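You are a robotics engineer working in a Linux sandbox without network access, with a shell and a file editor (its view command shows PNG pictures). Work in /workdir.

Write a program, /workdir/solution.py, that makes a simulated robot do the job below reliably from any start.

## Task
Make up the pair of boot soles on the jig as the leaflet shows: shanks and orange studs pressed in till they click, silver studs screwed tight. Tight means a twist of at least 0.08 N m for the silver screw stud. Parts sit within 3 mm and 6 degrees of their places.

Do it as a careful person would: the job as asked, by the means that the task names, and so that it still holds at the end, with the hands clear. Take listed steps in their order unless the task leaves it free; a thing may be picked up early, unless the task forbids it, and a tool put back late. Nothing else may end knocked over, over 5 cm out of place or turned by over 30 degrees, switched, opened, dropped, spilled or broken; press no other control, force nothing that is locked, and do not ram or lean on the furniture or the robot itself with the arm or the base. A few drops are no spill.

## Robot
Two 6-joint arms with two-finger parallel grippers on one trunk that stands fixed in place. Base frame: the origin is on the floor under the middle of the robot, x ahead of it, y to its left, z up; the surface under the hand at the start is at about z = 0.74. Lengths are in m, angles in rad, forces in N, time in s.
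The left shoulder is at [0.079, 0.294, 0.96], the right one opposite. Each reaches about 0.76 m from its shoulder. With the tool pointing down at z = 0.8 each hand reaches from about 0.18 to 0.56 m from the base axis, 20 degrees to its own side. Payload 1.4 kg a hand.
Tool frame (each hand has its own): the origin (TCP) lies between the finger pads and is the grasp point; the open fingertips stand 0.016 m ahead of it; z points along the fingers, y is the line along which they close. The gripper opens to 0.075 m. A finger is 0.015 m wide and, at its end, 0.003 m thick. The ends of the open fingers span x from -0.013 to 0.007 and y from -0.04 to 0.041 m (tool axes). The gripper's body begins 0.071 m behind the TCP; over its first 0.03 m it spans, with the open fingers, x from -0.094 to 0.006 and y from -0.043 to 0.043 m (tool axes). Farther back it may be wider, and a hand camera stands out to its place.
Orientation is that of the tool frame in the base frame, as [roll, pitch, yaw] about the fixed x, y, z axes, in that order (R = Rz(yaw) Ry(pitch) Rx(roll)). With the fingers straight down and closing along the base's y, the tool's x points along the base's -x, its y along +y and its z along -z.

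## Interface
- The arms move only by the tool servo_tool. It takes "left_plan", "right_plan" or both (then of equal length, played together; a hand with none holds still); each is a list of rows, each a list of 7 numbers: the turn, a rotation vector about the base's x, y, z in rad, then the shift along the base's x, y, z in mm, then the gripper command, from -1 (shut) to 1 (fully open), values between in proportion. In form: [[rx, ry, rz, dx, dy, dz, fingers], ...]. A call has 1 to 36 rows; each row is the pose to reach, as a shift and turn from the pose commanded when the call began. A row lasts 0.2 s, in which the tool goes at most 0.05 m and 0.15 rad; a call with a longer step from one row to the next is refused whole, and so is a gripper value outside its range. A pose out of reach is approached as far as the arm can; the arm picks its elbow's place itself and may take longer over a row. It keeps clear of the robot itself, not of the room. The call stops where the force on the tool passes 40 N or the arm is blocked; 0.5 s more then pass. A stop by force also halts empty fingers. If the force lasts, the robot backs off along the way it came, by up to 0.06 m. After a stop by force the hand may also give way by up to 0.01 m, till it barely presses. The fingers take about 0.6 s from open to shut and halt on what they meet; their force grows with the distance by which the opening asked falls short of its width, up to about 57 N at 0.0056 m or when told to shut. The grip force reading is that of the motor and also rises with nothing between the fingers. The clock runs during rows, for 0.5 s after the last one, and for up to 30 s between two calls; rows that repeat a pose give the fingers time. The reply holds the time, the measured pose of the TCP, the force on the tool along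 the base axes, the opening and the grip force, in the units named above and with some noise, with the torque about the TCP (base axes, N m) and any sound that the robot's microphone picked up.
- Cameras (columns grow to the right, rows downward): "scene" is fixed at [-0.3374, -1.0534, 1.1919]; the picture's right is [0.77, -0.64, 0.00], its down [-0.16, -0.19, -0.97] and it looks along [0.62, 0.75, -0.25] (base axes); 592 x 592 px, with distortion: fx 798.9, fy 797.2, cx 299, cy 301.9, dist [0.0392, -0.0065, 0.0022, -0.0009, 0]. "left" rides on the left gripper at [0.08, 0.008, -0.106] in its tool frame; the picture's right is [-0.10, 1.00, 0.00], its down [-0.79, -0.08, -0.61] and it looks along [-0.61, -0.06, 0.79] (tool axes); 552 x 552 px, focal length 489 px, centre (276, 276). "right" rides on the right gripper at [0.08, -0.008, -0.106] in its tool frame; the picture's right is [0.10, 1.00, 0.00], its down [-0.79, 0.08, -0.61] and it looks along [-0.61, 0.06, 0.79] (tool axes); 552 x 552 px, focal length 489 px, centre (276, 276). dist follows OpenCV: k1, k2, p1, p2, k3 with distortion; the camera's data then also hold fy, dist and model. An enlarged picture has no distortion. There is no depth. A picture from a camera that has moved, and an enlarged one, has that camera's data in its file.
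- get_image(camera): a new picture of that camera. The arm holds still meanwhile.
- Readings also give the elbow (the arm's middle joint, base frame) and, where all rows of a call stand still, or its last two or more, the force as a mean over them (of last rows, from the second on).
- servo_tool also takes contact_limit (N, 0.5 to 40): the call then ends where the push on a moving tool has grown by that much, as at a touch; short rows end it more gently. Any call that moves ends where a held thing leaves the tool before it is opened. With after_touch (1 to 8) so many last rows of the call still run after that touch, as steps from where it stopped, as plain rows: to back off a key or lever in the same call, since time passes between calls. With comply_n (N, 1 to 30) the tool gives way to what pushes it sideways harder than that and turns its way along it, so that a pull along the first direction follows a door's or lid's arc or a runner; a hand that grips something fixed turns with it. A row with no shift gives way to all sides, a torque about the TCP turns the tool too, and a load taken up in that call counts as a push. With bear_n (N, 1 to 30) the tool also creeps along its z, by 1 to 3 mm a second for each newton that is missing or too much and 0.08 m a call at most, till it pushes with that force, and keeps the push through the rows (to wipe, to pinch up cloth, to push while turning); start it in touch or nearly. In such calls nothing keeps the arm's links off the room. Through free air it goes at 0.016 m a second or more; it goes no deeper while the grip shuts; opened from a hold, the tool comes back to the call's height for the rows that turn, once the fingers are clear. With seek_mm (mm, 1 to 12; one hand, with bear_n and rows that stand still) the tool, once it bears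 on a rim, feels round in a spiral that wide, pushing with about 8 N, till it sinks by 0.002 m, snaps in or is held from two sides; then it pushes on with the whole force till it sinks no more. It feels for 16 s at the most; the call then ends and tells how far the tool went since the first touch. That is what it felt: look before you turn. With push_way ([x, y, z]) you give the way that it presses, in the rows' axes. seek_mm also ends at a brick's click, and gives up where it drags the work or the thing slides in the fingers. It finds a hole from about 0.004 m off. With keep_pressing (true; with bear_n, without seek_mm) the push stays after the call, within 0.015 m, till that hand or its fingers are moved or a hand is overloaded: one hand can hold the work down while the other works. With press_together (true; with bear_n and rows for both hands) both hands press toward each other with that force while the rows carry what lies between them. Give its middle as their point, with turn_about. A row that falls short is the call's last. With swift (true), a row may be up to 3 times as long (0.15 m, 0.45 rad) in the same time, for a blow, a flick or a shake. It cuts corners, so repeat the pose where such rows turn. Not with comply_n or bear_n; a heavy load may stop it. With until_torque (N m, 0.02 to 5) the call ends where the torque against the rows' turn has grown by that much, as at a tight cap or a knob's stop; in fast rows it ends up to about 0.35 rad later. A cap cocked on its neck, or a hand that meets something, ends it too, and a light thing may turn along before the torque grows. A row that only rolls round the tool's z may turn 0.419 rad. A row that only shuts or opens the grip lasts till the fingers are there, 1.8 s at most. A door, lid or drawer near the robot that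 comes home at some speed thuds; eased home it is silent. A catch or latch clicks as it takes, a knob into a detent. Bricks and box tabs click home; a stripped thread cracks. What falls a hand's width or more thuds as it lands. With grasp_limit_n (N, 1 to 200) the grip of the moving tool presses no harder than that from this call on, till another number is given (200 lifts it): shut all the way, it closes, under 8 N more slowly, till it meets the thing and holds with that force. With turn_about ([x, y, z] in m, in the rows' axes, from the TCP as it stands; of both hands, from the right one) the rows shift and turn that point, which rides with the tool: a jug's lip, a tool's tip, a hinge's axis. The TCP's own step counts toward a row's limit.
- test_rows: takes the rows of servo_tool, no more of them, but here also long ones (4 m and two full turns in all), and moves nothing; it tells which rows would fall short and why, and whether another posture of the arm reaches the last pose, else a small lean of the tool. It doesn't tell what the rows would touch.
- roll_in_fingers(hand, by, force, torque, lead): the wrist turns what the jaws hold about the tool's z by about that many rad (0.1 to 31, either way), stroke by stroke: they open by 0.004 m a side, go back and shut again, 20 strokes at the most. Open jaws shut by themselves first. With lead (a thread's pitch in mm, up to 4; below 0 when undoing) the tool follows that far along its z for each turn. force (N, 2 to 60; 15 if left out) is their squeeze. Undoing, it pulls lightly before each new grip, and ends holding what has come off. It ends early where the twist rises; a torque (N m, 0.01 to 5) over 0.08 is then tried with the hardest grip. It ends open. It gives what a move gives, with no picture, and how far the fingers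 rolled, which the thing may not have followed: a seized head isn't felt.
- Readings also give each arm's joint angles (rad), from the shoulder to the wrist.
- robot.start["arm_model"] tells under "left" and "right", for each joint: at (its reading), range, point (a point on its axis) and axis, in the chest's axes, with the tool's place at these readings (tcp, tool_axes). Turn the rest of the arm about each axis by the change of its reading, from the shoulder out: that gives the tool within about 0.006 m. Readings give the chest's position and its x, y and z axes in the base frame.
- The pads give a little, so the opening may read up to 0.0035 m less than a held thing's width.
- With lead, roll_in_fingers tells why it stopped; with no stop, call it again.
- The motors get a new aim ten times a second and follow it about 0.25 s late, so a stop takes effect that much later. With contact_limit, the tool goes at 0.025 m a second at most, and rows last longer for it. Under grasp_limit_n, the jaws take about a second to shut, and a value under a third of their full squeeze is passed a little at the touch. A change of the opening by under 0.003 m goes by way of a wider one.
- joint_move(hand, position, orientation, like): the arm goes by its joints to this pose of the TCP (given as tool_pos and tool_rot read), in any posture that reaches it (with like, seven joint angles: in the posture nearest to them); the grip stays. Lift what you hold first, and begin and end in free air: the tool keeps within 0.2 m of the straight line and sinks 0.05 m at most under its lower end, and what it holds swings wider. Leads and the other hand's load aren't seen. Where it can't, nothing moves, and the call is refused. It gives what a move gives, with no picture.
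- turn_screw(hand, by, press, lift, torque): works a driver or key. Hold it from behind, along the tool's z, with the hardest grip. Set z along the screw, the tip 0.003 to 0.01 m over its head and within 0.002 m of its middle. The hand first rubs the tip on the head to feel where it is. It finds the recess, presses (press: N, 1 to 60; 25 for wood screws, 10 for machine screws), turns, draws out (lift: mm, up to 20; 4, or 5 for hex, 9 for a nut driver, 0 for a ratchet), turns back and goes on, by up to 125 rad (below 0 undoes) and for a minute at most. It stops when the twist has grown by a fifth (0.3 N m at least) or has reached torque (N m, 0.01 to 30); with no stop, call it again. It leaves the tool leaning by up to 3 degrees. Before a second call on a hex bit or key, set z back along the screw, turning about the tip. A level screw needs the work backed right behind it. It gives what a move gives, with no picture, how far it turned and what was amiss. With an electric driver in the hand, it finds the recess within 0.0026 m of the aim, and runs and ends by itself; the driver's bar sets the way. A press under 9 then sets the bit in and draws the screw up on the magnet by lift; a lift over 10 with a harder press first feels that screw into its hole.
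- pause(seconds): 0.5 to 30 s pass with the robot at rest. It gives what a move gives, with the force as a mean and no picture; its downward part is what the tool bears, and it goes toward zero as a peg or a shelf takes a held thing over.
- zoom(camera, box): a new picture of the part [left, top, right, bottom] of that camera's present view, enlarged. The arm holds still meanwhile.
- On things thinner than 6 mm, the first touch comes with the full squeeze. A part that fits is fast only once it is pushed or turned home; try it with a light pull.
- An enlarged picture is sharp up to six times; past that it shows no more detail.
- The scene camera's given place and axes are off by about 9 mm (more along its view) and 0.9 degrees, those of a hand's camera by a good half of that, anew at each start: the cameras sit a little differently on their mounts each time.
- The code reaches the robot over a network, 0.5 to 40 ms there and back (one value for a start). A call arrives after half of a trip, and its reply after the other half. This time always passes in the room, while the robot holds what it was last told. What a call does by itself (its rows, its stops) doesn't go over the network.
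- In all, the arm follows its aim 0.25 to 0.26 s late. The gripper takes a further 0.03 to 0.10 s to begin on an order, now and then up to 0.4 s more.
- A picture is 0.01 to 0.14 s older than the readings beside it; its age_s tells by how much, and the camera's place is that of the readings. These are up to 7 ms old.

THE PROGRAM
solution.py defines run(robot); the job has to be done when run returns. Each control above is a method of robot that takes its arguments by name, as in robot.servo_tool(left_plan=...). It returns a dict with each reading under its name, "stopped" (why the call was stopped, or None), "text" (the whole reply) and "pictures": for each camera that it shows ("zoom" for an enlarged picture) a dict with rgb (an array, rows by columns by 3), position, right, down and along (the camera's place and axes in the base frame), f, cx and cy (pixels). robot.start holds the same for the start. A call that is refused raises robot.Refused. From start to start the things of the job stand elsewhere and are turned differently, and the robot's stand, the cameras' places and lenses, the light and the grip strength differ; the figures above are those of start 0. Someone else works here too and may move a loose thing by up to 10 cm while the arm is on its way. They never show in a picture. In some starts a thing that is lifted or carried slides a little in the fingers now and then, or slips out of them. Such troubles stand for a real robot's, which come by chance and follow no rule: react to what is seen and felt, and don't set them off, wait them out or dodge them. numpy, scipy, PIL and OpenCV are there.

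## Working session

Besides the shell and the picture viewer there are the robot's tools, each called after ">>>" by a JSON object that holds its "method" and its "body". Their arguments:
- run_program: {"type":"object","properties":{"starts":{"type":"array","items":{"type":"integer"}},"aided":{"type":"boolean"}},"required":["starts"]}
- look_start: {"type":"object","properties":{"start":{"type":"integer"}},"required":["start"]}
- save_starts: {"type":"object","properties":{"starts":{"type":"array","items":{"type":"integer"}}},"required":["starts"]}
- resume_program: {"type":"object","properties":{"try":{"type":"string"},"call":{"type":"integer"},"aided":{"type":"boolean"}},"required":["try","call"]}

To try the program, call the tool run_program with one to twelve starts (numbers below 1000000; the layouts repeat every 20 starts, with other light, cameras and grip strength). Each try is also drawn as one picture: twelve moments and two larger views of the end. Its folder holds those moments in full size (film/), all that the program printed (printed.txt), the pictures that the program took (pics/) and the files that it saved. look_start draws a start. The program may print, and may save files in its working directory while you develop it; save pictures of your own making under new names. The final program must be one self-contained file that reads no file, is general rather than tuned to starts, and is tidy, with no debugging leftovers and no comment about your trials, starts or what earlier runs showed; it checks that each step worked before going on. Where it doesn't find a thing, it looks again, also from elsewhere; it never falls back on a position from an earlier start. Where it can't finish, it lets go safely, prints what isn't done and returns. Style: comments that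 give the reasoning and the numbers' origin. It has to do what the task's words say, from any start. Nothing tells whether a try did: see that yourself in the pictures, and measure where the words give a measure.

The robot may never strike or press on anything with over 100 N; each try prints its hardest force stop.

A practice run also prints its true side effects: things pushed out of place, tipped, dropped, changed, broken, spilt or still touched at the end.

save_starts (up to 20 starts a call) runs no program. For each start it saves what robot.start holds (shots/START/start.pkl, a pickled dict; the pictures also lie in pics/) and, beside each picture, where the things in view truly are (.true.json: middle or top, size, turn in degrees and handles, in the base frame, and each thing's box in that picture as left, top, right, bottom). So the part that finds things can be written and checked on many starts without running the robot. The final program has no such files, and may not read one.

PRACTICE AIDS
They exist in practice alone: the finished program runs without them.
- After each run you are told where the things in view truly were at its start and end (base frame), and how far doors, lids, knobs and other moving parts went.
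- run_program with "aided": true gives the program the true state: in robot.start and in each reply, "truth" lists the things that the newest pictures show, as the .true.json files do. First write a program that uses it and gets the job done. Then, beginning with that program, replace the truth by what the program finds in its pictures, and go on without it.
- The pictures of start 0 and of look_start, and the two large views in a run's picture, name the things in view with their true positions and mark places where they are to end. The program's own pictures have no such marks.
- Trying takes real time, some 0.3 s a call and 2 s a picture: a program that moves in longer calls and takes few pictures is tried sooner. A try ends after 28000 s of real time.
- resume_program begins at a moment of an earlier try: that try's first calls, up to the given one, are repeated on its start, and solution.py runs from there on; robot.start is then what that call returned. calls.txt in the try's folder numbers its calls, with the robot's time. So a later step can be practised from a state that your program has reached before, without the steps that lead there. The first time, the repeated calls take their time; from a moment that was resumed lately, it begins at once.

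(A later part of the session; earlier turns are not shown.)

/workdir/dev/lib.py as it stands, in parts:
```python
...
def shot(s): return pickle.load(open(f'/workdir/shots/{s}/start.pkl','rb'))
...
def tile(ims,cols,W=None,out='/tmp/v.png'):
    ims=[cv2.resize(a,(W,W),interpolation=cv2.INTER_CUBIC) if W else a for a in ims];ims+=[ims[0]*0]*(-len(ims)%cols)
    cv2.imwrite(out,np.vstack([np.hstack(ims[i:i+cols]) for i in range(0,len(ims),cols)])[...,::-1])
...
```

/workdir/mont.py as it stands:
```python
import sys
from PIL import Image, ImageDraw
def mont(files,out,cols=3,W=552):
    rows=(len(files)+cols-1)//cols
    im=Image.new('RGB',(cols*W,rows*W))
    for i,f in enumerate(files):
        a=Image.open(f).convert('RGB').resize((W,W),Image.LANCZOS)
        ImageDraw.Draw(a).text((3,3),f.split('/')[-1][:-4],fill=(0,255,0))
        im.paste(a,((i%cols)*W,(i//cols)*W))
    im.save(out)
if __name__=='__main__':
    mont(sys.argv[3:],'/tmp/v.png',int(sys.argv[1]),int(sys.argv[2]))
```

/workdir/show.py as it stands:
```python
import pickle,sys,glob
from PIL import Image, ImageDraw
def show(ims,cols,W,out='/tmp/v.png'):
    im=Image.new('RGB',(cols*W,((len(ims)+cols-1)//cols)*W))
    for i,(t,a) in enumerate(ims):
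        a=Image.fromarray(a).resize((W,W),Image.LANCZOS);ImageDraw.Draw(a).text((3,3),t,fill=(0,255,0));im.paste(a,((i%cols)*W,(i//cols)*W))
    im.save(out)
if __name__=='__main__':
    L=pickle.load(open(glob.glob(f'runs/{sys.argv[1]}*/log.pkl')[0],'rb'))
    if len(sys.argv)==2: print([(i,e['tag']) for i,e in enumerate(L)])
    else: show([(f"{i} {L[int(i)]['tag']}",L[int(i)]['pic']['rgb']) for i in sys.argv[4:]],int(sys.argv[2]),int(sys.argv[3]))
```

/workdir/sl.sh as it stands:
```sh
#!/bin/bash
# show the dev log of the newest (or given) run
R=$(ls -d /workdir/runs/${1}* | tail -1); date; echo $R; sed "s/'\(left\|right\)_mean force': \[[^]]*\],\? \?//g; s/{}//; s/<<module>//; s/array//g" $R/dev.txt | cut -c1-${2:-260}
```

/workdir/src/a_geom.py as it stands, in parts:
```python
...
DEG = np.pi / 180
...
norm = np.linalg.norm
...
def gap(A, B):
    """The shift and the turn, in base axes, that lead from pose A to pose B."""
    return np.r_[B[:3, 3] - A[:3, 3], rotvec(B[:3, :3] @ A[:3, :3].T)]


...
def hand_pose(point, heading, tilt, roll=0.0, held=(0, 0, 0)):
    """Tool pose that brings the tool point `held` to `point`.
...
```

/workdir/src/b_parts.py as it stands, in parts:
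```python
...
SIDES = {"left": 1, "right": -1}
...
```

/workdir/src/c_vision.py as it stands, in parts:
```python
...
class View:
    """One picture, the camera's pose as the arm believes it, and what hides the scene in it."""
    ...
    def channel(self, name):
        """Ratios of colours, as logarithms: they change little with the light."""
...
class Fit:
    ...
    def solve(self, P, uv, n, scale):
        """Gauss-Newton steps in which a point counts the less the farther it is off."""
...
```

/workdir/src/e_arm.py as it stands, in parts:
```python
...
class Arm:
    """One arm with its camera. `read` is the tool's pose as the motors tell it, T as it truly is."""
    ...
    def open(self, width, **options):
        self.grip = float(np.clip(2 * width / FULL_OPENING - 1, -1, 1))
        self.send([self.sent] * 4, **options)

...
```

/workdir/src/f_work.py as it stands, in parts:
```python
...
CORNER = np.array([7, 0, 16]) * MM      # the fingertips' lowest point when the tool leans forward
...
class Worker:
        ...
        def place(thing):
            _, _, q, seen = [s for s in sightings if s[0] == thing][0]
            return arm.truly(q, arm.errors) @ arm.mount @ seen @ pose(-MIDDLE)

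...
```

```bash
cd /workdir && ./sl.sh 018 330 | sed 's/right _send<//' ; cd runs/018_start0; python3 ../../mont.py 4 400 $(ls pics/*.png | tail -4)
```

```text
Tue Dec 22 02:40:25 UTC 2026
/workdir/runs/018_start0
#82 t=164.0  run {'until_torque': 0.12} (24, ([-4.3, 5.1, -0.1])) -> [464.1 -12.0 785.5] F [-6.2, -5.0, 0.0] M [0.1, -0.05, 0.08] w 0.0138 57.2   8.8s
   stud by arm [-1.4 -0.2 4.2] lag [0.5 -5.6 11.6 -14.9 4.6 1.7] q6 1.555 truth [([0.468, -0.019, 0.77], 35.0, 0)]
#83 t=168.9  run {'swift': True} (16, ([4.3, -5.1, 0.1])) -> [470.9 -17.1 788.0] F [-7.4, -5.0, 0.2] M [0.07, -0.08, 0.03] w 0.0257 0.0   3.1s
   stud by arm [1.3 -0.2 6.6] lag [0.2 1.6 7.3 -6.5 -4.2 -0.7] q6 -1.575 truth [([0.468, -0.019, 0.77], 35.0, 0)]
#84 t=170.5  open<run  (4, ([0.0, 0.0, 0.0])) -> [470.6 -17.5 787.8] F [0.1, 0.2, 0.7] M [0.03, 0.0, 0.01] w 0.0138 57.3   2.4s
   stud by arm [1.0 -0.5 6.4] lag [1.2 2.6 4.7 -5.6 -2.3 -1.6] q6 -1.575 truth [([0.468, -0.019, 0.77], 35.0, 0)]
#85 t=176.8  run {'until_torque': 0.12} (24, ([-4.3, 5.1, -0.7])) -> [463.2 -9.9 786.6] F [-6.8, -4.5, 1.5] M [0.02, 0.05, 0.06] w 0.0138 57.1   8.2s
   stud by arm [-2.2 2.0 5.3] lag [-3.9 4.5 -1.1 -3.0 4.8 8.2] q6 1.549 truth [([0.468, -0.019, 0.769], -144.0, 0)]
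#86 t=181.6  run {'swift': True} (16, ([4.3, -5.1, 0.1])) -> [471.2 -17.5 787.4] F [3.0, 3.6, -0.2] M [-0.11, 0.03, -0.05] w 0.0257 0.1   3.6s
   stud by arm [1.7 -0.4 6.0] lag [3.0 12.8 -14.4 13.6 0.8 -4.2] q6 -1.572 truth [([0.468, -0.019, 0.769], -144.0, 0)]
#87 t=183.1  open<run  (4, ([0.0, 0.0, 0.0])) -> [469.4 -17.1 787.0] F [-2.2, -1.1, -0.7] M [0.06, -0.04, -0.03] w 0.014 57.6   2.0s
   stud by arm [-0.2 -0.1 5.5] lag [-0.8 12.7 -15.7 10.3 -2.3 -4.8] q6 -1.571 truth [([0.468, -0.02, 0.769], -145.0, 0)]
#88 t=189.9  run {'until_torque': 0.12} (24, ([-4.3, 5.1, -0.7])) -> [464.4 -12.3 786.2] F [-6.7, -5.5, 0.4] M [-0.02, 0.1, 0.1] w 0.014 57.2   9.8s
   stud by arm [-1.0 -0.5 4.9] lag [0.7 6.7 -4.4 -3.3 2.7 1.7] q6 1.555 truth [([0.468, -0.019, 0.769], 36.0, 0)]
#89 t=194.7  run {'swift': True} (16, ([4.3, -5.1, 0.1])) -> [470.5 -17.6 786.2] F [-6.7, -5.8, 0.5] M [0.03, -0.04, -0.03] w 0.0257 0.0   4.0s
   stud by arm [1.0 -0.7 4.7] lag [-0.1 9.1 -9.8 7.3 -6.2 -1.9] q6 -1.574 truth [([0.468, -0.02, 0.769], 36.0, 0)]
#90 t=196.2  open<run  (4, ([0.0, 0.0, 0.0])) -> [469.9 -16.7 786.8] F [0.2, -0.3, 0.8] M [0.01, -0.07, 0.06] w 0.0136 56.7   3.3s
   stud by arm [0.3 0.3 5.4] lag [-0.9 7.4 -3.9 1.7 -2.3 -4.4] q6 -1.572 truth [([0.468, -0.019, 0.769], 35.0, 0)]
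#91 t=202.6  run {'until_torque': 0.12} (24, ([-4.3, 5.1, -0.7])) -> [464.1 -11.6 786.3] F [-0.8, -1.7, 0.0] M [0.07, 0.09, 0.02] w 0.0136 57.0   10.6s
   stud by arm [-1.3 0.2 5.0] lag [-0.8 4.6 2.5 -8.9 2.8 6.9] q6 1.550 truth [([0.468, -0.019, 0.768], -144.0, 0)]
#92 t=206.5  run {'swift': True} (16, ([4.3, -5.1, 0.1])) -> [471.0 -17.0 786.1] F [-1.4, -0.8, 0.7] M [0.0, -0.03, 0.02] w 0.0258 0.1   4.2s
   stud by arm [1.4 -0.1 4.6] lag [0.2 3.6 2.9 -0.7 -4.4 -7.4] q6 -1.569 truth [([0.468, -0.019, 0.768], -144.0, 0)]
#93 t=208.1  open<run  (4, ([0.0, 0.0, 0.0])) -> [471.0 -17.8 785.7] F [0.6, 0.4, 1.2] M [0.02, -0.01, -0.03] w 0.0137 56.9   2.9s
   stud by arm [1.4 -0.8 4.3] lag [2.6 5.1 -1.5 0.8 -1.2 -0.9] q6 -1.575 truth [([0.468, -0.019, 0.768], -144.0, 0)]
#94 t=214.3  run {'until_torque': 0.12} (24, ([-4.3, 5.1, -0.7])) -> [464.0 -11.1 784.9] F [-3.9, -2.7, 0.0] M [0.06, 0.02, 0.07] w 0.0137 57.0   10.2s
   stud by arm [-1.4 0.8 3.6] lag [-1.0 2.5 3.2 -7.1 4.8 8.7] q6 1.548 truth [([0.468, -0.019, 0.768], 37.0, 0)]
#95 t=218.3  run {'swift': True} (16, ([4.3, -5.1, 0.1])) -> [470.9 -16.3 785.4] F [-1.1, -0.1, 0.7] M [0.02, -0.02, -0.04] w 0.0259 0.1   3.8s
   stud by arm [1.4 0.7 3.9] lag [-0.4 4.3 1.1 2.1 -2.3 -6.4] q6 -1.570 truth [([0.468, -0.02, 0.768], 37.0, 0)]
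#96 t=219.8  open<run  (4, ([0.0, 0.0, 0.0])) -> [470.0 -16.5 785.4] F [-1.1, -0.1, 0.5] M [0.02, -0.01, 0.01] w 0.0135 57.1   2.7s
   stud by arm [0.4 0.4 4.0] lag [-1.1 5.1 -0.2 -0.2 -2.4 -6.5] q6 -1.570 truth [([0.468, -0.019, 0.768], 36.0, 0)]
#97 t=226.5  run {'until_torque': 0.12} (24, ([-4.3, 5.1, -0.7])) -> [464.3 -11.2 784.6] F [-1.9, -3.1, -1.0] M [0.14, 0.03, 0.05] w 0.0135 56.9   13.3s
   stud by arm [-1.1 0.6 3.3] lag [-1.5 1.9 5.7 -9.5 1.8 6.2] q6 1.551 truth [([0.468, -0.019, 0.767], -144.0, 0)]
#98 t=230.5  run {'swift': True} (16, ([4.3, -5.1, 0.1])) -> [471.4 -16.5 783.7] F [-4.0, -2.3, -0.4] M [0.0, -0.05, 0.02] w 0.0257 0.0   3.3s
   stud by arm [1.9 0.5 2.2] lag [0.6 3.6 -2.0 7.2 -2.2 -2.8] q6 -1.573 truth [([0.468, -0.019, 0.767], -144.0, 0)]
#99 t=232.0  open<run  (4, ([0.0, 0.0, 0.0])) -> [470.5 -17.0 784.1] F [0.4, -1.0, -0.2] M [0.04, -0.04, 0.03] w 0.014 56.7   2.7s
   stud by arm [0.9 -0.1 2.7] lag [0.3 0.8 5.2 -4.2 -2.3 -2.5] q6 -1.574 truth [([0.468, -0.019, 0.767], -145.0, 0)]
#100 t=239.0  run {'until_torque': 0.12} (24, ([-4.3, 5.1, -0.7])) -> [463.4 -9.2 784.1] F [1.4, 1.3, 1.0] M [0.15, 0.01, 0.04] w 0.014 56.5   12.8s
   stud by arm [-1.9 2.6 2.8] lag [-5.8 2.3 5.3 -7.6 1.8 6.3] q6 1.550 truth [([0.468, -0.019, 0.767], 36.0, 0)]
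#101 t=242.9  run {'swift': True} (16, ([4.3, -5.1, 0.1])) -> [471.2 -16.2 783.9] F [-2.2, -1.9, 0.1] M [0.01, -0.01, -0.02] w 0.0258 0.0   4.0s
   stud by arm [1.6 0.8 2.4] lag [0.5 2.3 3.8 1.2 -0.3 -5.5] q6 -1.571 truth [([0.468, -0.019, 0.767], 36.0, 0)]
#102 t=244.5  open<run  (4, ([0.0, 0.0, 0.0])) -> [470.1 -16.8 782.9] F [1.3, 0.5, 0.4] M [0.0, -0.03, 0.0] w 0.0138 56.9   3.2s
   stud by arm [0.5 0.1 1.5] lag [0.3 4.7 -4.7 4.0 -0.2 0.8] q6 -1.577 truth [([0.468, -0.019, 0.767], 36.0, 0)]
#103 t=250.8  run {'until_torque': 0.12} (24, ([-4.3, 5.1, -0.7])) -> [463.9 -11.9 781.9] F [-6.6, -4.9, 0.0] M [0.03, 0.07, 0.1] w 0.0138 57.0   13.3s
   stud by arm [-1.5 -0.1 0.6] lag [-0.1 8.6 -13.5 6.7 3.8 5.5] q6 1.551 truth [([0.468, -0.019, 0.766], -144.0, 0)]
#104 t=255.6  run {'swift': True} (16, ([4.3, -5.1, 0.1])) -> [470.5 -16.9 783.0] F [0.9, 0.8, -0.2] M [-0.06, -0.03, -0.05] w 0.0258 0.1   5.1s
   stud by arm [1.0 0.0 1.5] lag [-0.5 9.4 -11.2 10.5 -4.2 -2.8] q6 -1.573 truth [([0.468, -0.019, 0.766], -144.0, 0)]
#105 t=257.1  open<run  (4, ([0.0, 0.0, 0.0])) -> [469.8 -17.4 783.0] F [-1.5, -1.0, 0.4] M [0.05, -0.11, -0.01] w 0.0137 56.9   1.8s
   stud by arm [0.2 -0.5 1.6] lag [0.2 4.0 -0.6 -2.2 -2.3 -4.5] q6 -1.572 truth [([0.468, -0.019, 0.766], -144.0, 0)]
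#106 t=264.6  run {'until_torque': 0.12} (24, ([-4.3, 5.1, -0.4])) -> [463.7 -9.3 782.9] F [6.6, 3.7, -0.1] M [0.03, 0.11, 0.23] w 0.0136 57.4   16.2s
   stud by arm [-1.6 2.6 1.5] lag [-4.6 4.0 0.6 -0.5 4.1 16.3] q6 1.541 truth [([0.468, -0.019, 0.766], 37.0, 0)]
#107 t=269.0  run {'swift': True} (16, ([4.3, -5.1, 0.1])) -> [472.2 -16.6 784.0] F [4.3, 3.8, 0.0] M [-0.08, 0.0, -0.05] w 0.0258 0.0   3.6s
   stud by arm [2.7 0.4 2.5] lag [1.7 7.9 -3.1 7.8 -2.2 -2.5] q6 -1.574 truth [([0.468, -0.019, 0.766], 37.0, 0)]
#108 t=270.6  open<run  (4, ([0.0, 0.0, 0.0])) -> [469.9 -16.9 783.6] F [0.2, 0.2, -0.1] M [-0.04, 0.0, -0.03] w 0.0139 56.6   1.5s
   stud by arm [0.3 -0.0 2.2] lag [-0.5 2.2 6.8 -8.5 -2.3 -5.0] q6 -1.571 truth [([0.468, -0.02, 0.766], 36.0, 0)]
#109 t=271.7  run {'until_torque': 0.12} (24, ([-4.3, 5.1, -0.1])) -> [469.9 -18.9 783.8] F [-2.0, -1.4, -0.7] M [0.05, -0.09, 0.06] w 0.0139 57.2 stopped in row 2 (right hand): the torque grew by the amount asked; the commanded pose is now the measured one  1.6s
   TEXT ['stopped in row 2 (right hand): the torque grew by the amount asked; the commanded pose is now the measured one']
   stud by arm [0.4 -2.0 2.4] lag [-0.0 0.0 -0.0 0.0 -0.0 -0.0] q6 -1.537 truth [([0.468, -0.021, 0.766], 35.0, 0)]
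CHECKPOINT tight 109
#110 pic 1 left ['run', '<module>']
#111 pic 2 right ['_look', 'run']
   stud by arm [0.4 -2.0 2.4] lag [-0.0 0.0 -0.0 0.0 -0.0 -0.0] q6 -1.537 truth [([0.468, -0.021, 0.766], 35.0, 0)]
#112 t=272.9  run  (3, ([0.0, 0.0, 0.0])) -> [470.0 -18.8 783.9] F [-1.6, -0.7, -0.6] M [-0.06, 0.01, 0.11] w 0.0139 56.7   1.2s
   stud by arm [0.5 -1.9 2.5] lag [-0.0 -0.6 1.5 -0.9 -0.0 -0.0] q6 -1.537 truth [([0.468, -0.021, 0.766], 35.0, 0)]
#113 t=274.3  run  (4, ([-0.0, -0.1, 0.0])) -> [470.5 -17.4 784.1] F [-1.9, -1.7, -0.9] M [0.01, 0.02, 0.23] w 0.0139 57.3   1.5s
   stud by arm [1.0 -0.4 2.6] lag [-2.0 -4.8 10.4 -4.0 -0.0 1.6] q6 -1.518 truth [([0.468, -0.019, 0.766], 34.0, 0)]
#114 t=275.6  run  (4, ([-0.1, -0.1, 0.0])) -> [470.9 -17.9 784.0] F [0.9, -0.2, -1.0] M [-0.04, 0.08, 0.3] w 0.0139 56.7   1.4s
   stud by arm [1.5 -0.9 2.5] lag [-0.8 -6.4 13.3 -8.3 0.5 16.2] q6 -1.512 truth [([0.468, -0.019, 0.766], 33.0, 0)]
#115 t=277.0  run  (4, ([-0.1, -0.1, 0.0])) -> [470.9 -17.8 783.7] F [0.4, -0.2, 0.4] M [-0.02, -0.01, 0.51] w 0.0139 57.3   1.4s
   stud by arm [1.5 -0.8 2.2] lag [-1.0 -8.3 15.7 -11.7 1.0 29.2] q6 -1.505 truth [([0.468, -0.019, 0.766], 33.0, 0)]
#116 t=278.4  run  (4, ([-0.1, -0.1, 0.0])) -> [470.9 -17.9 783.7] F [1.6, 0.2, -0.5] M [0.03, 0.05, 0.55] w 0.0139 56.9   1.4s
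   stud by arm [1.5 -0.9 2.2] lag [-1.3 -6.9 13.0 -11.6 0.6 43.8] q6 -1.499 truth [([0.468, -0.019, 0.766], 33.0, 0)]
#117 t=279.7  run  (4, ([-0.1, -0.1, 0.0])) -> [470.9 -17.9 783.7] F [1.9, 0.4, 0.3] M [0.04, 0.01, 0.69] w 0.014 57.2   1.8s
   stud by arm [1.5 -0.9 2.2] lag [-1.7 -10.6 20.1 -19.5 0.3 55.1] q6 -1.490 truth [([0.468, -0.019, 0.766], 33.0, 0)]
#118 t=281.1  run  (4, ([-0.1, -0.1, 0.0])) -> [470.9 -17.9 783.7] F [3.1, -0.4, 0.7] M [0.01, 0.03, 0.73] w 0.014 57.0   1.8s
   stud by arm [1.6 -0.9 2.2] lag [-1.9 -11.5 21.9 -21.6 0.8 61.1] q6 -1.475 truth [([0.468, -0.019, 0.766], 33.0, 0)]
#119 t=282.4  run  (4, ([-0.1, -0.1, 0.0])) -> [470.6 -18.2 783.8] F [3.2, 0.4, 0.5] M [0.0, 0.13, 0.75] w 0.0138 56.8   2.0s
   stud by arm [1.4 -1.1 2.3] lag [-1.4 -3.8 7.4 -10.8 2.7 66.6] q6 -1.460 truth [([0.468, -0.019, 0.766], 33.0, 0)]
#120 t=283.8  run  (4, ([-0.1, -0.1, 0.0])) -> [470.5 -18.1 783.8] F [2.0, 0.1, -0.1] M [0.03, 0.08, 0.77] w 0.0139 56.6   1.9s
   stud by arm [1.4 -1.0 2.3] lag [-2.0 0.4 -0.8 -3.2 2.5 68.1] q6 -1.442 truth [([0.468, -0.019, 0.766], 33.0, 0)]
#121 t=285.1  run  (4, ([-0.1, -0.1, 0.0])) -> [470.5 -18.2 783.8] F [2.5, -0.5, 2.0] M [0.01, 0.08, 0.79] w 0.0139 57.0   2.0s
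   stud by arm [1.4 -1.1 2.3] lag [-2.1 -0.1 0.1 -4.0 2.7 70.1] q6 -1.423 truth [([0.468, -0.019, 0.766], 33.0, 0)]
#122 t=286.5  run  (4, ([-0.1, -0.1, 0.0])) -> [470.2 -18.2 783.8] F [-1.3, -2.3, -0.6] M [0.05, 0.04, 0.79] w 0.0145 57.4   1.9s
   stud by arm [1.2 -1.0 2.3] lag [-3.1 2.7 -5.4 1.1 1.3 67.6] q6 -1.400 truth [([0.468, -0.019, 0.766], 33.0, 0)]
#123 t=287.8  run  (4, ([-0.2, -0.3, 0.0])) -> [470.2 -18.4 783.8] F [0.2, -0.7, 1.0] M [0.03, 0.06, 0.75] w 0.0146 57.0   2.7s
   stud by arm [1.4 -1.3 2.3] lag [-3.9 0.2 -0.7 -2.0 -0.6 65.1] q6 -1.357 truth [([0.468, -0.019, 0.766], 33.0, 0)]
#124 t=289.2  run  (4, ([-0.2, -0.3, 0.0])) -> [470.4 -19.0 783.9] F [-1.2, -2.3, 0.2] M [0.02, -0.07, 0.75] w 0.0147 56.7   1.8s
   stud by arm [1.7 -1.8 2.4] lag [-3.0 -1.4 2.9 -4.5 -0.4 63.2] q6 -1.315 truth [([0.468, -0.019, 0.766], 33.0, 0)]
#125 t=290.5  run  (4, ([-0.2, -0.3, 0.0])) -> [470.2 -19.3 783.9] F [-1.2, -2.9, -0.6] M [0.03, -0.05, 0.73] w 0.0152 56.7   2.0s
   stud by arm [1.6 -2.1 2.4] lag [-3.2 -0.2 0.6 -2.6 -0.5 63.8] q6 -1.275 truth [([0.468, -0.019, 0.766], 33.0, 0)]
#126 t=291.9  run  (4, ([-0.2, -0.2, 0.0])) -> [470.2 -19.8 784.1] F [-2.1, -1.6, -0.9] M [0.04, -0.03, 0.66] w 0.0154 56.6   2.2s
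   stud by arm [1.8 -2.6 2.6] lag [-2.8 -0.1 1.1 -2.4 -0.9 59.1] q6 -1.230 truth [([0.468, -0.019, 0.766], 33.0, 0)]
#127 t=293.2  run  (4, ([-0.2, -0.2, 0.0])) -> [470.1 -20.2 784.2] F [2.3, 0.9, -0.5] M [-0.03, 0.05, 0.59] w 0.0156 56.5   2.4s
   stud by arm [1.8 -2.9 2.7] lag [-2.5 2.6 -3.7 2.9 -1.2 53.9] q6 -1.184 truth [([0.468, -0.019, 0.766], 33.0, 0)]
#128 t=294.6  run  (4, ([-0.2, -0.2, 0.0])) -> [469.8 -20.3 784.0] F [2.2, 0.1, 0.2] M [-0.11, 0.08, 0.56] w 0.0157 56.9   2.4s
   stud by arm [1.6 -3.0 2.5] lag [-2.5 0.4 -0.2 -0.1 0.6 55.2] q6 -1.145 truth [([0.468, -0.019, 0.766], 33.0, 0)]
#129 t=295.9  run  (4, ([-0.2, -0.2, 0.0])) -> [469.5 -20.5 784.1] F [2.7, 0.7, 1.2] M [-0.02, 0.04, 0.51] w 0.0156 57.4   2.5s
   stud by arm [1.5 -3.2 2.5] lag [-3.4 -0.2 1.2 0.1 -2.6 44.4] q6 -1.094 truth [([0.468, -0.019, 0.766], 33.0, 0)]
#130 t=297.3  run  (4, ([-0.2, -0.2, 0.0])) -> [469.2 -20.9 783.9] F [1.7, 0.4, 0.8] M [-0.02, 0.03, 0.5] w 0.0156 56.8   2.3s
   stud by arm [1.3 -3.6 2.3] lag [-3.2 -0.9 1.9 -0.5 -2.4 42.8] q6 -1.052 truth [([0.468, -0.019, 0.766], 33.0, 0)]
#131 t=298.6  run  (4, ([-0.2, -0.2, 0.0])) -> [468.9 -21.3 783.9] F [0.3, -1.5, 0.1] M [-0.03, 0.06, 0.48] w 0.0156 57.1   1.7s
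   stud by arm [1.1 -4.1 2.3] lag [-3.3 -3.5 6.8 -4.8 -3.9 37.2] q6 -1.006 truth [([0.468, -0.019, 0.766], 33.0, 0)]
#132 t=300.0  run  (4, ([-0.2, -0.2, 0.0])) -> [468.5 -21.5 784.0] F [-0.2, -1.5, -0.1] M [-0.06, 0.02, 0.41] w 0.0156 56.6   1.9s
   stud by arm [0.8 -4.2 2.5] lag [-2.7 -1.1 2.6 -1.2 -1.5 35.4] q6 -0.965 truth [([0.468, -0.019, 0.766], 33.0, 0)]
#133 t=301.3  run  (4, ([-0.2, -0.2, 0.0])) -> [468.3 -21.9 784.0] F [1.0, -0.5, -0.2] M [-0.04, 0.08, 0.33] w 0.0156 56.7   2.2s
   stud by arm [0.8 -4.6 2.5] lag [-2.3 -3.3 7.0 -4.5 -2.3 28.2] q6 -0.918 truth [([0.468, -0.019, 0.766], 34.0, 0)]
#134 t=302.7  run  (4, ([-0.3, -0.2, 0.0])) -> [467.9 -21.9 784.1] F [0.7, -0.5, -0.2] M [-0.02, 0.08, 0.3] w 0.0155 56.7   2.9s
   stud by arm [0.5 -4.7 2.6] lag [-3.0 -0.8 2.5 0.7 -3.9 21.2] q6 -0.871 truth [([0.468, -0.019, 0.766], 34.0, 0)]
#135 pic 3 left ['run', '<module>']
#136 pic 4 right ['_look', 'run']
```

View /tmp/v.png

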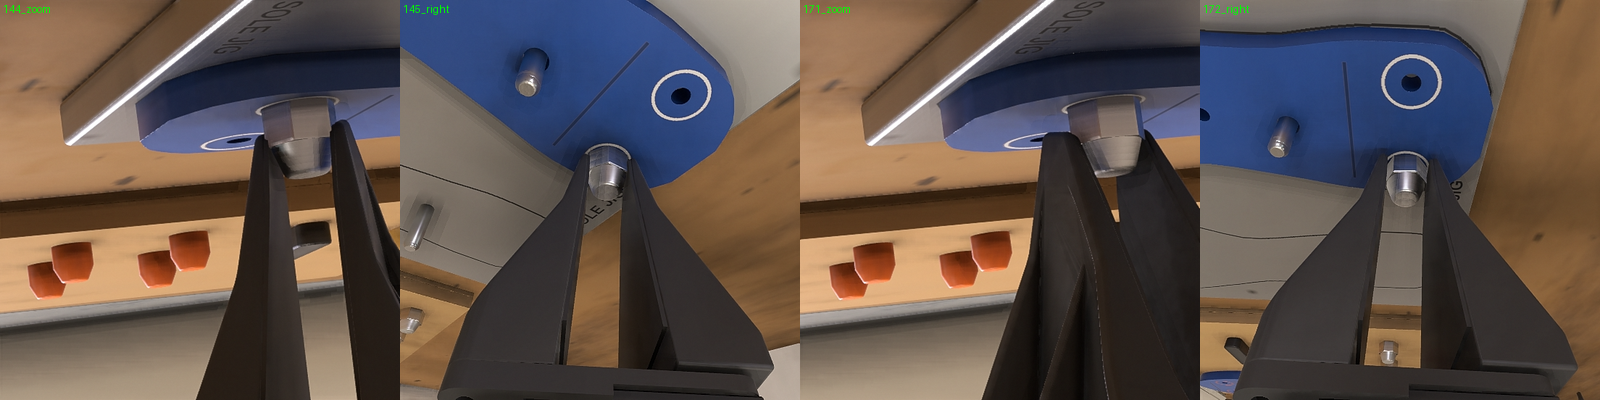

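```bash
cd /workdir && cat > dev/t22.py <<'E'
exec(open('/workdir/dev/lib.py').read())
ims=[]
for s in range(20):
    st=shot(s);out=[]
    for h in('left','right'):
        v=View(st['pictures'][h],np.eye(4));r=(slice(20,180),slice(100,450))
        out.append([np.median(v.channel(c)[r]) for c in('orange','yellow','red')]+[np.median(v.channel(c)[400:470,10:60]) for c in('orange','yellow','red')])
        if h=='right':ims.append(v.rgb)
    print(s,np.round(out[0],2),np.round(out[1],2))
tile(ims,7,220)
E
python3 dev/t22.py
cat > dev/t23.py <<'E'
exec(open('/workdir/dev/lib.py').read())
class R: start=shot(0)
A={s:Arm(R,s) for s in SIDES}
def ok(a,T):
    q=a.joints.solve(T,a.joints.home);g=gap(a.joints.place(q),T);return norm(g[:3])<0.3e-3 and norm(g[3:])<0.3*DEG
for s in range(20):
    th=[]
    for g in glob.glob(f'/workdir/shots/{s}/pics/*.true.json'): th+=json.load(open(g))['things']
    out=[];seen=set()
    for t in th:
        c=np.array(t['centre']);side='left' if c[1]>0 else 'right';a=A[side];key=(t['name'],side)
        if key in seen: continue
        seen.add(key);c[2]=0.754;r=norm((c-a.joints.points[0])[:2])
        if 'shank' in t['name']:
            res=[]
            for d in(90,-90):
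                h=(t['yaw']+d)*DEG
                res.append(next((ro for ro in range(0,30) if ok(a,hand_pose(c,h,30*DEG,-np.sign(d)*ro*DEG,CORNER))),None))
            out.append(f"{side} shank r={r:.3f} yaw {t['yaw']} roll {res}")
        if 'bar' in t['name']:
            res=[]
            for ti in (35,42):
              for d in(90,-90):
                h=(t['yaw']+90+d)*DEG
                res.append(next((m for m in range(0,70,2) if ok(a,hand_pose(c,h-np.sign(d)*m*DEG,ti*DEG,0,CORNER))),None))
            out.append(f"bar r={r:.3f} yaw {t['yaw']+90} skew {res}")
    print(s,' | '.join(sorted(out)))
E
python3 dev/t23.py
```

```text
0 [0.31 0.39 5.09 0.1  0.08 3.87] [0.3  0.41 4.92 0.12 0.14 3.97]
1 [0.37 0.45 5.15 0.14 0.1  4.09] [0.35 0.42 5.   0.11 0.05 4.16]
2 [0.31 0.39 5.06 0.09 0.08 3.91] [0.32 0.36 5.08 0.14 0.08 4.11]
3 [0.38 0.47 5.04 0.13 0.11 4.17] [0.35 0.45 4.93 0.15 0.14 3.89]
4 [0.34 0.41 5.19 0.12 0.06 4.14] [0.33 0.39 5.09 0.2  0.15 4.03]
5 [0.32 0.38 5.12 0.13 0.08 4.08] [0.31 0.36 5.18 0.14 0.08 4.11]
6 [0.32 0.42 5.04 0.1  0.09 4.16] [0.32 0.42 5.1  0.1  0.09 4.22]
7 [0.3  0.4  5.07 0.07 0.05 4.14] [0.32 0.41 5.   0.13 0.1  4.06]
8 [0.32 0.35 5.1  0.12 0.06 4.01] [0.36 0.38 4.92 0.14 0.06 4.03]
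9 [0.3  0.43 5.15 0.1  0.08 4.11] [0.3  0.42 4.99 0.09 0.09 4.13]
10 [0.34 0.42 5.09 0.15 0.12 4.16] [0.34 0.41 5.09 0.13 0.09 4.17]
11 [0.34 0.41 5.14 0.14 0.09 4.11] [0.32 0.4  5.   0.16 0.14 3.91]
12 [0.26 0.37 5.24 0.1  0.09 4.11] [0.31 0.4  5.12 0.15 0.13 3.97]
13 [0.31 0.42 5.09 0.07 0.05 4.09] [0.34 0.41 5.06 0.08 0.05 4.16]
14 [0.32 0.43 5.27 0.13 0.12 4.08] [0.35 0.44 5.15 0.11 0.09 4.16]
15 [0.37 0.45 5.09 0.15 0.11 4.14] [0.37 0.42 5.16 0.19 0.14 4.17]
16 [0.34 0.41 5.21 0.16 0.12 3.97] [0.35 0.42 4.84 0.13 0.09 4.03]
17 [0.34 0.41 5.29 0.14 0.09 4.19] [0.36 0.4  5.14 0.13 0.05 4.42]
18 [0.32 0.43 5.06 0.09 0.08 4.13] [0.32 0.42 5.05 0.11 0.1  4.04]
19 [0.34 0.41 4.93 0.13 0.1  3.95] [0.35 0.42 5.08 0.11 0.07 4.33]
0 bar r=0.585 yaw 4.0 skew [42, 30, 34, 24] | left shank r=0.560 yaw 0.0 roll [12, 7] | right shank r=0.524 yaw 4.0 roll [3, 0]
1 bar r=0.583 yaw 0.0 skew [36, 34, 30, 26] | left shank r=0.563 yaw 6.0 roll [15, 6] | right shank r=0.523 yaw 0.0 roll [1, 1]
2 bar r=0.599 yaw 1.0 skew [48, 42, 38, 32] | left shank r=0.554 yaw 7.0 roll [12, 4] | right shank r=0.538 yaw 1.0 roll [5, 4]
3 bar r=0.607 yaw 0.0 skew [52, 50, 40, 38] | left shank r=0.555 yaw -5.0 roll [9, 7] | right shank r=0.547 yaw 0.0 roll [6, 6]
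4 bar r=0.598 yaw 0.0 skew [46, 42, 36, 34] | left shank r=0.553 yaw 0.0 roll [11, 5] | right shank r=0.538 yaw 0.0 roll [5, 4]
5 bar r=0.591 yaw 2.0 skew [42, 36, 34, 28] | left shank r=0.553 yaw 0.0 roll [11, 5] | right shank r=0.531 yaw 2.0 roll [4, 2]
6 bar r=0.593 yaw 2.0 skew [44, 38, 36, 28] | left shank r=0.553 yaw 0.0 roll [11, 5] | right shank r=0.533 yaw 2.0 roll [4, 2]
7 bar r=0.584 yaw 6.0 skew [42, 30, 34, 22] | left shank r=0.553 yaw 0.0 roll [11, 5] | right shank r=0.524 yaw 6.0 roll [3, 0]
8 bar r=0.607 yaw 0.0 skew [52, 50, 40, 38] | left shank r=0.552 yaw 6.0 roll [12, 3] | right shank r=0.547 yaw 0.0 roll [6, 6]
9 bar r=0.602 yaw 3.0 skew [52, 42, 40, 32] | left shank r=0.557 yaw -2.0 roll [11, 6] | right shank r=0.541 yaw 3.0 roll [6, 4]
10 bar r=0.589 yaw 2.0 skew [42, 34, 34, 28] | left shank r=0.554 yaw 3.0 roll [11, 5] | right shank r=0.528 yaw 2.0 roll [3, 1]
11 bar r=0.607 yaw 0.0 skew [52, 50, 40, 38] | left shank r=0.565 yaw 3.0 roll [15, 6] | right shank r=0.547 yaw 0.0 roll [6, 6]
12 bar r=0.600 yaw -4.0 skew [44, 46, 34, 36] | left shank r=0.554 yaw 1.0 roll [11, 4] | right shank r=0.540 yaw -4.0 roll [4, 6]
13 bar r=0.599 yaw -6.0 skew [42, 48, 32, 38] | left shank r=0.560 yaw 4.0 roll [13, 5] | right shank r=0.540 yaw -6.0 roll [3, 6]
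14 bar r=0.601 yaw -2.0 skew [46, 46, 36, 36] | left shank r=0.557 yaw -2.0 roll [11, 6] | right shank r=0.541 yaw -2.0 roll [5, 5]
15 bar r=0.593 yaw -3.0 skew [40, 42, 32, 34] | left shank r=0.553 yaw 0.0 roll [11, 5] | right shank r=0.532 yaw -3.0 roll [2, 4]
16 bar r=0.592 yaw 3.0 skew [44, 36, 36, 28] | left shank r=0.558 yaw -4.0 roll [11, 7] | right shank r=0.531 yaw 3.0 roll [4, 1]
17 bar r=0.602 yaw 9.0 skew [56, 38, 46, 28] | left shank r=0.564 yaw 8.0 roll [15, 6] | right shank r=0.541 yaw 9.0 roll [8, 2]
18 bar r=0.599 yaw 1.0 skew [46, 42, 38, 34] | left shank r=0.553 yaw 6.0 roll [12, 3] | right shank r=0.539 yaw 1.0 roll [5, 4]
19 bar r=0.601 yaw 3.0 skew [50, 42, 40, 32] | left shank r=0.559 yaw 9.0 roll [15, 4] | right shank r=0.541 yaw 3.0 roll [6, 4]
```

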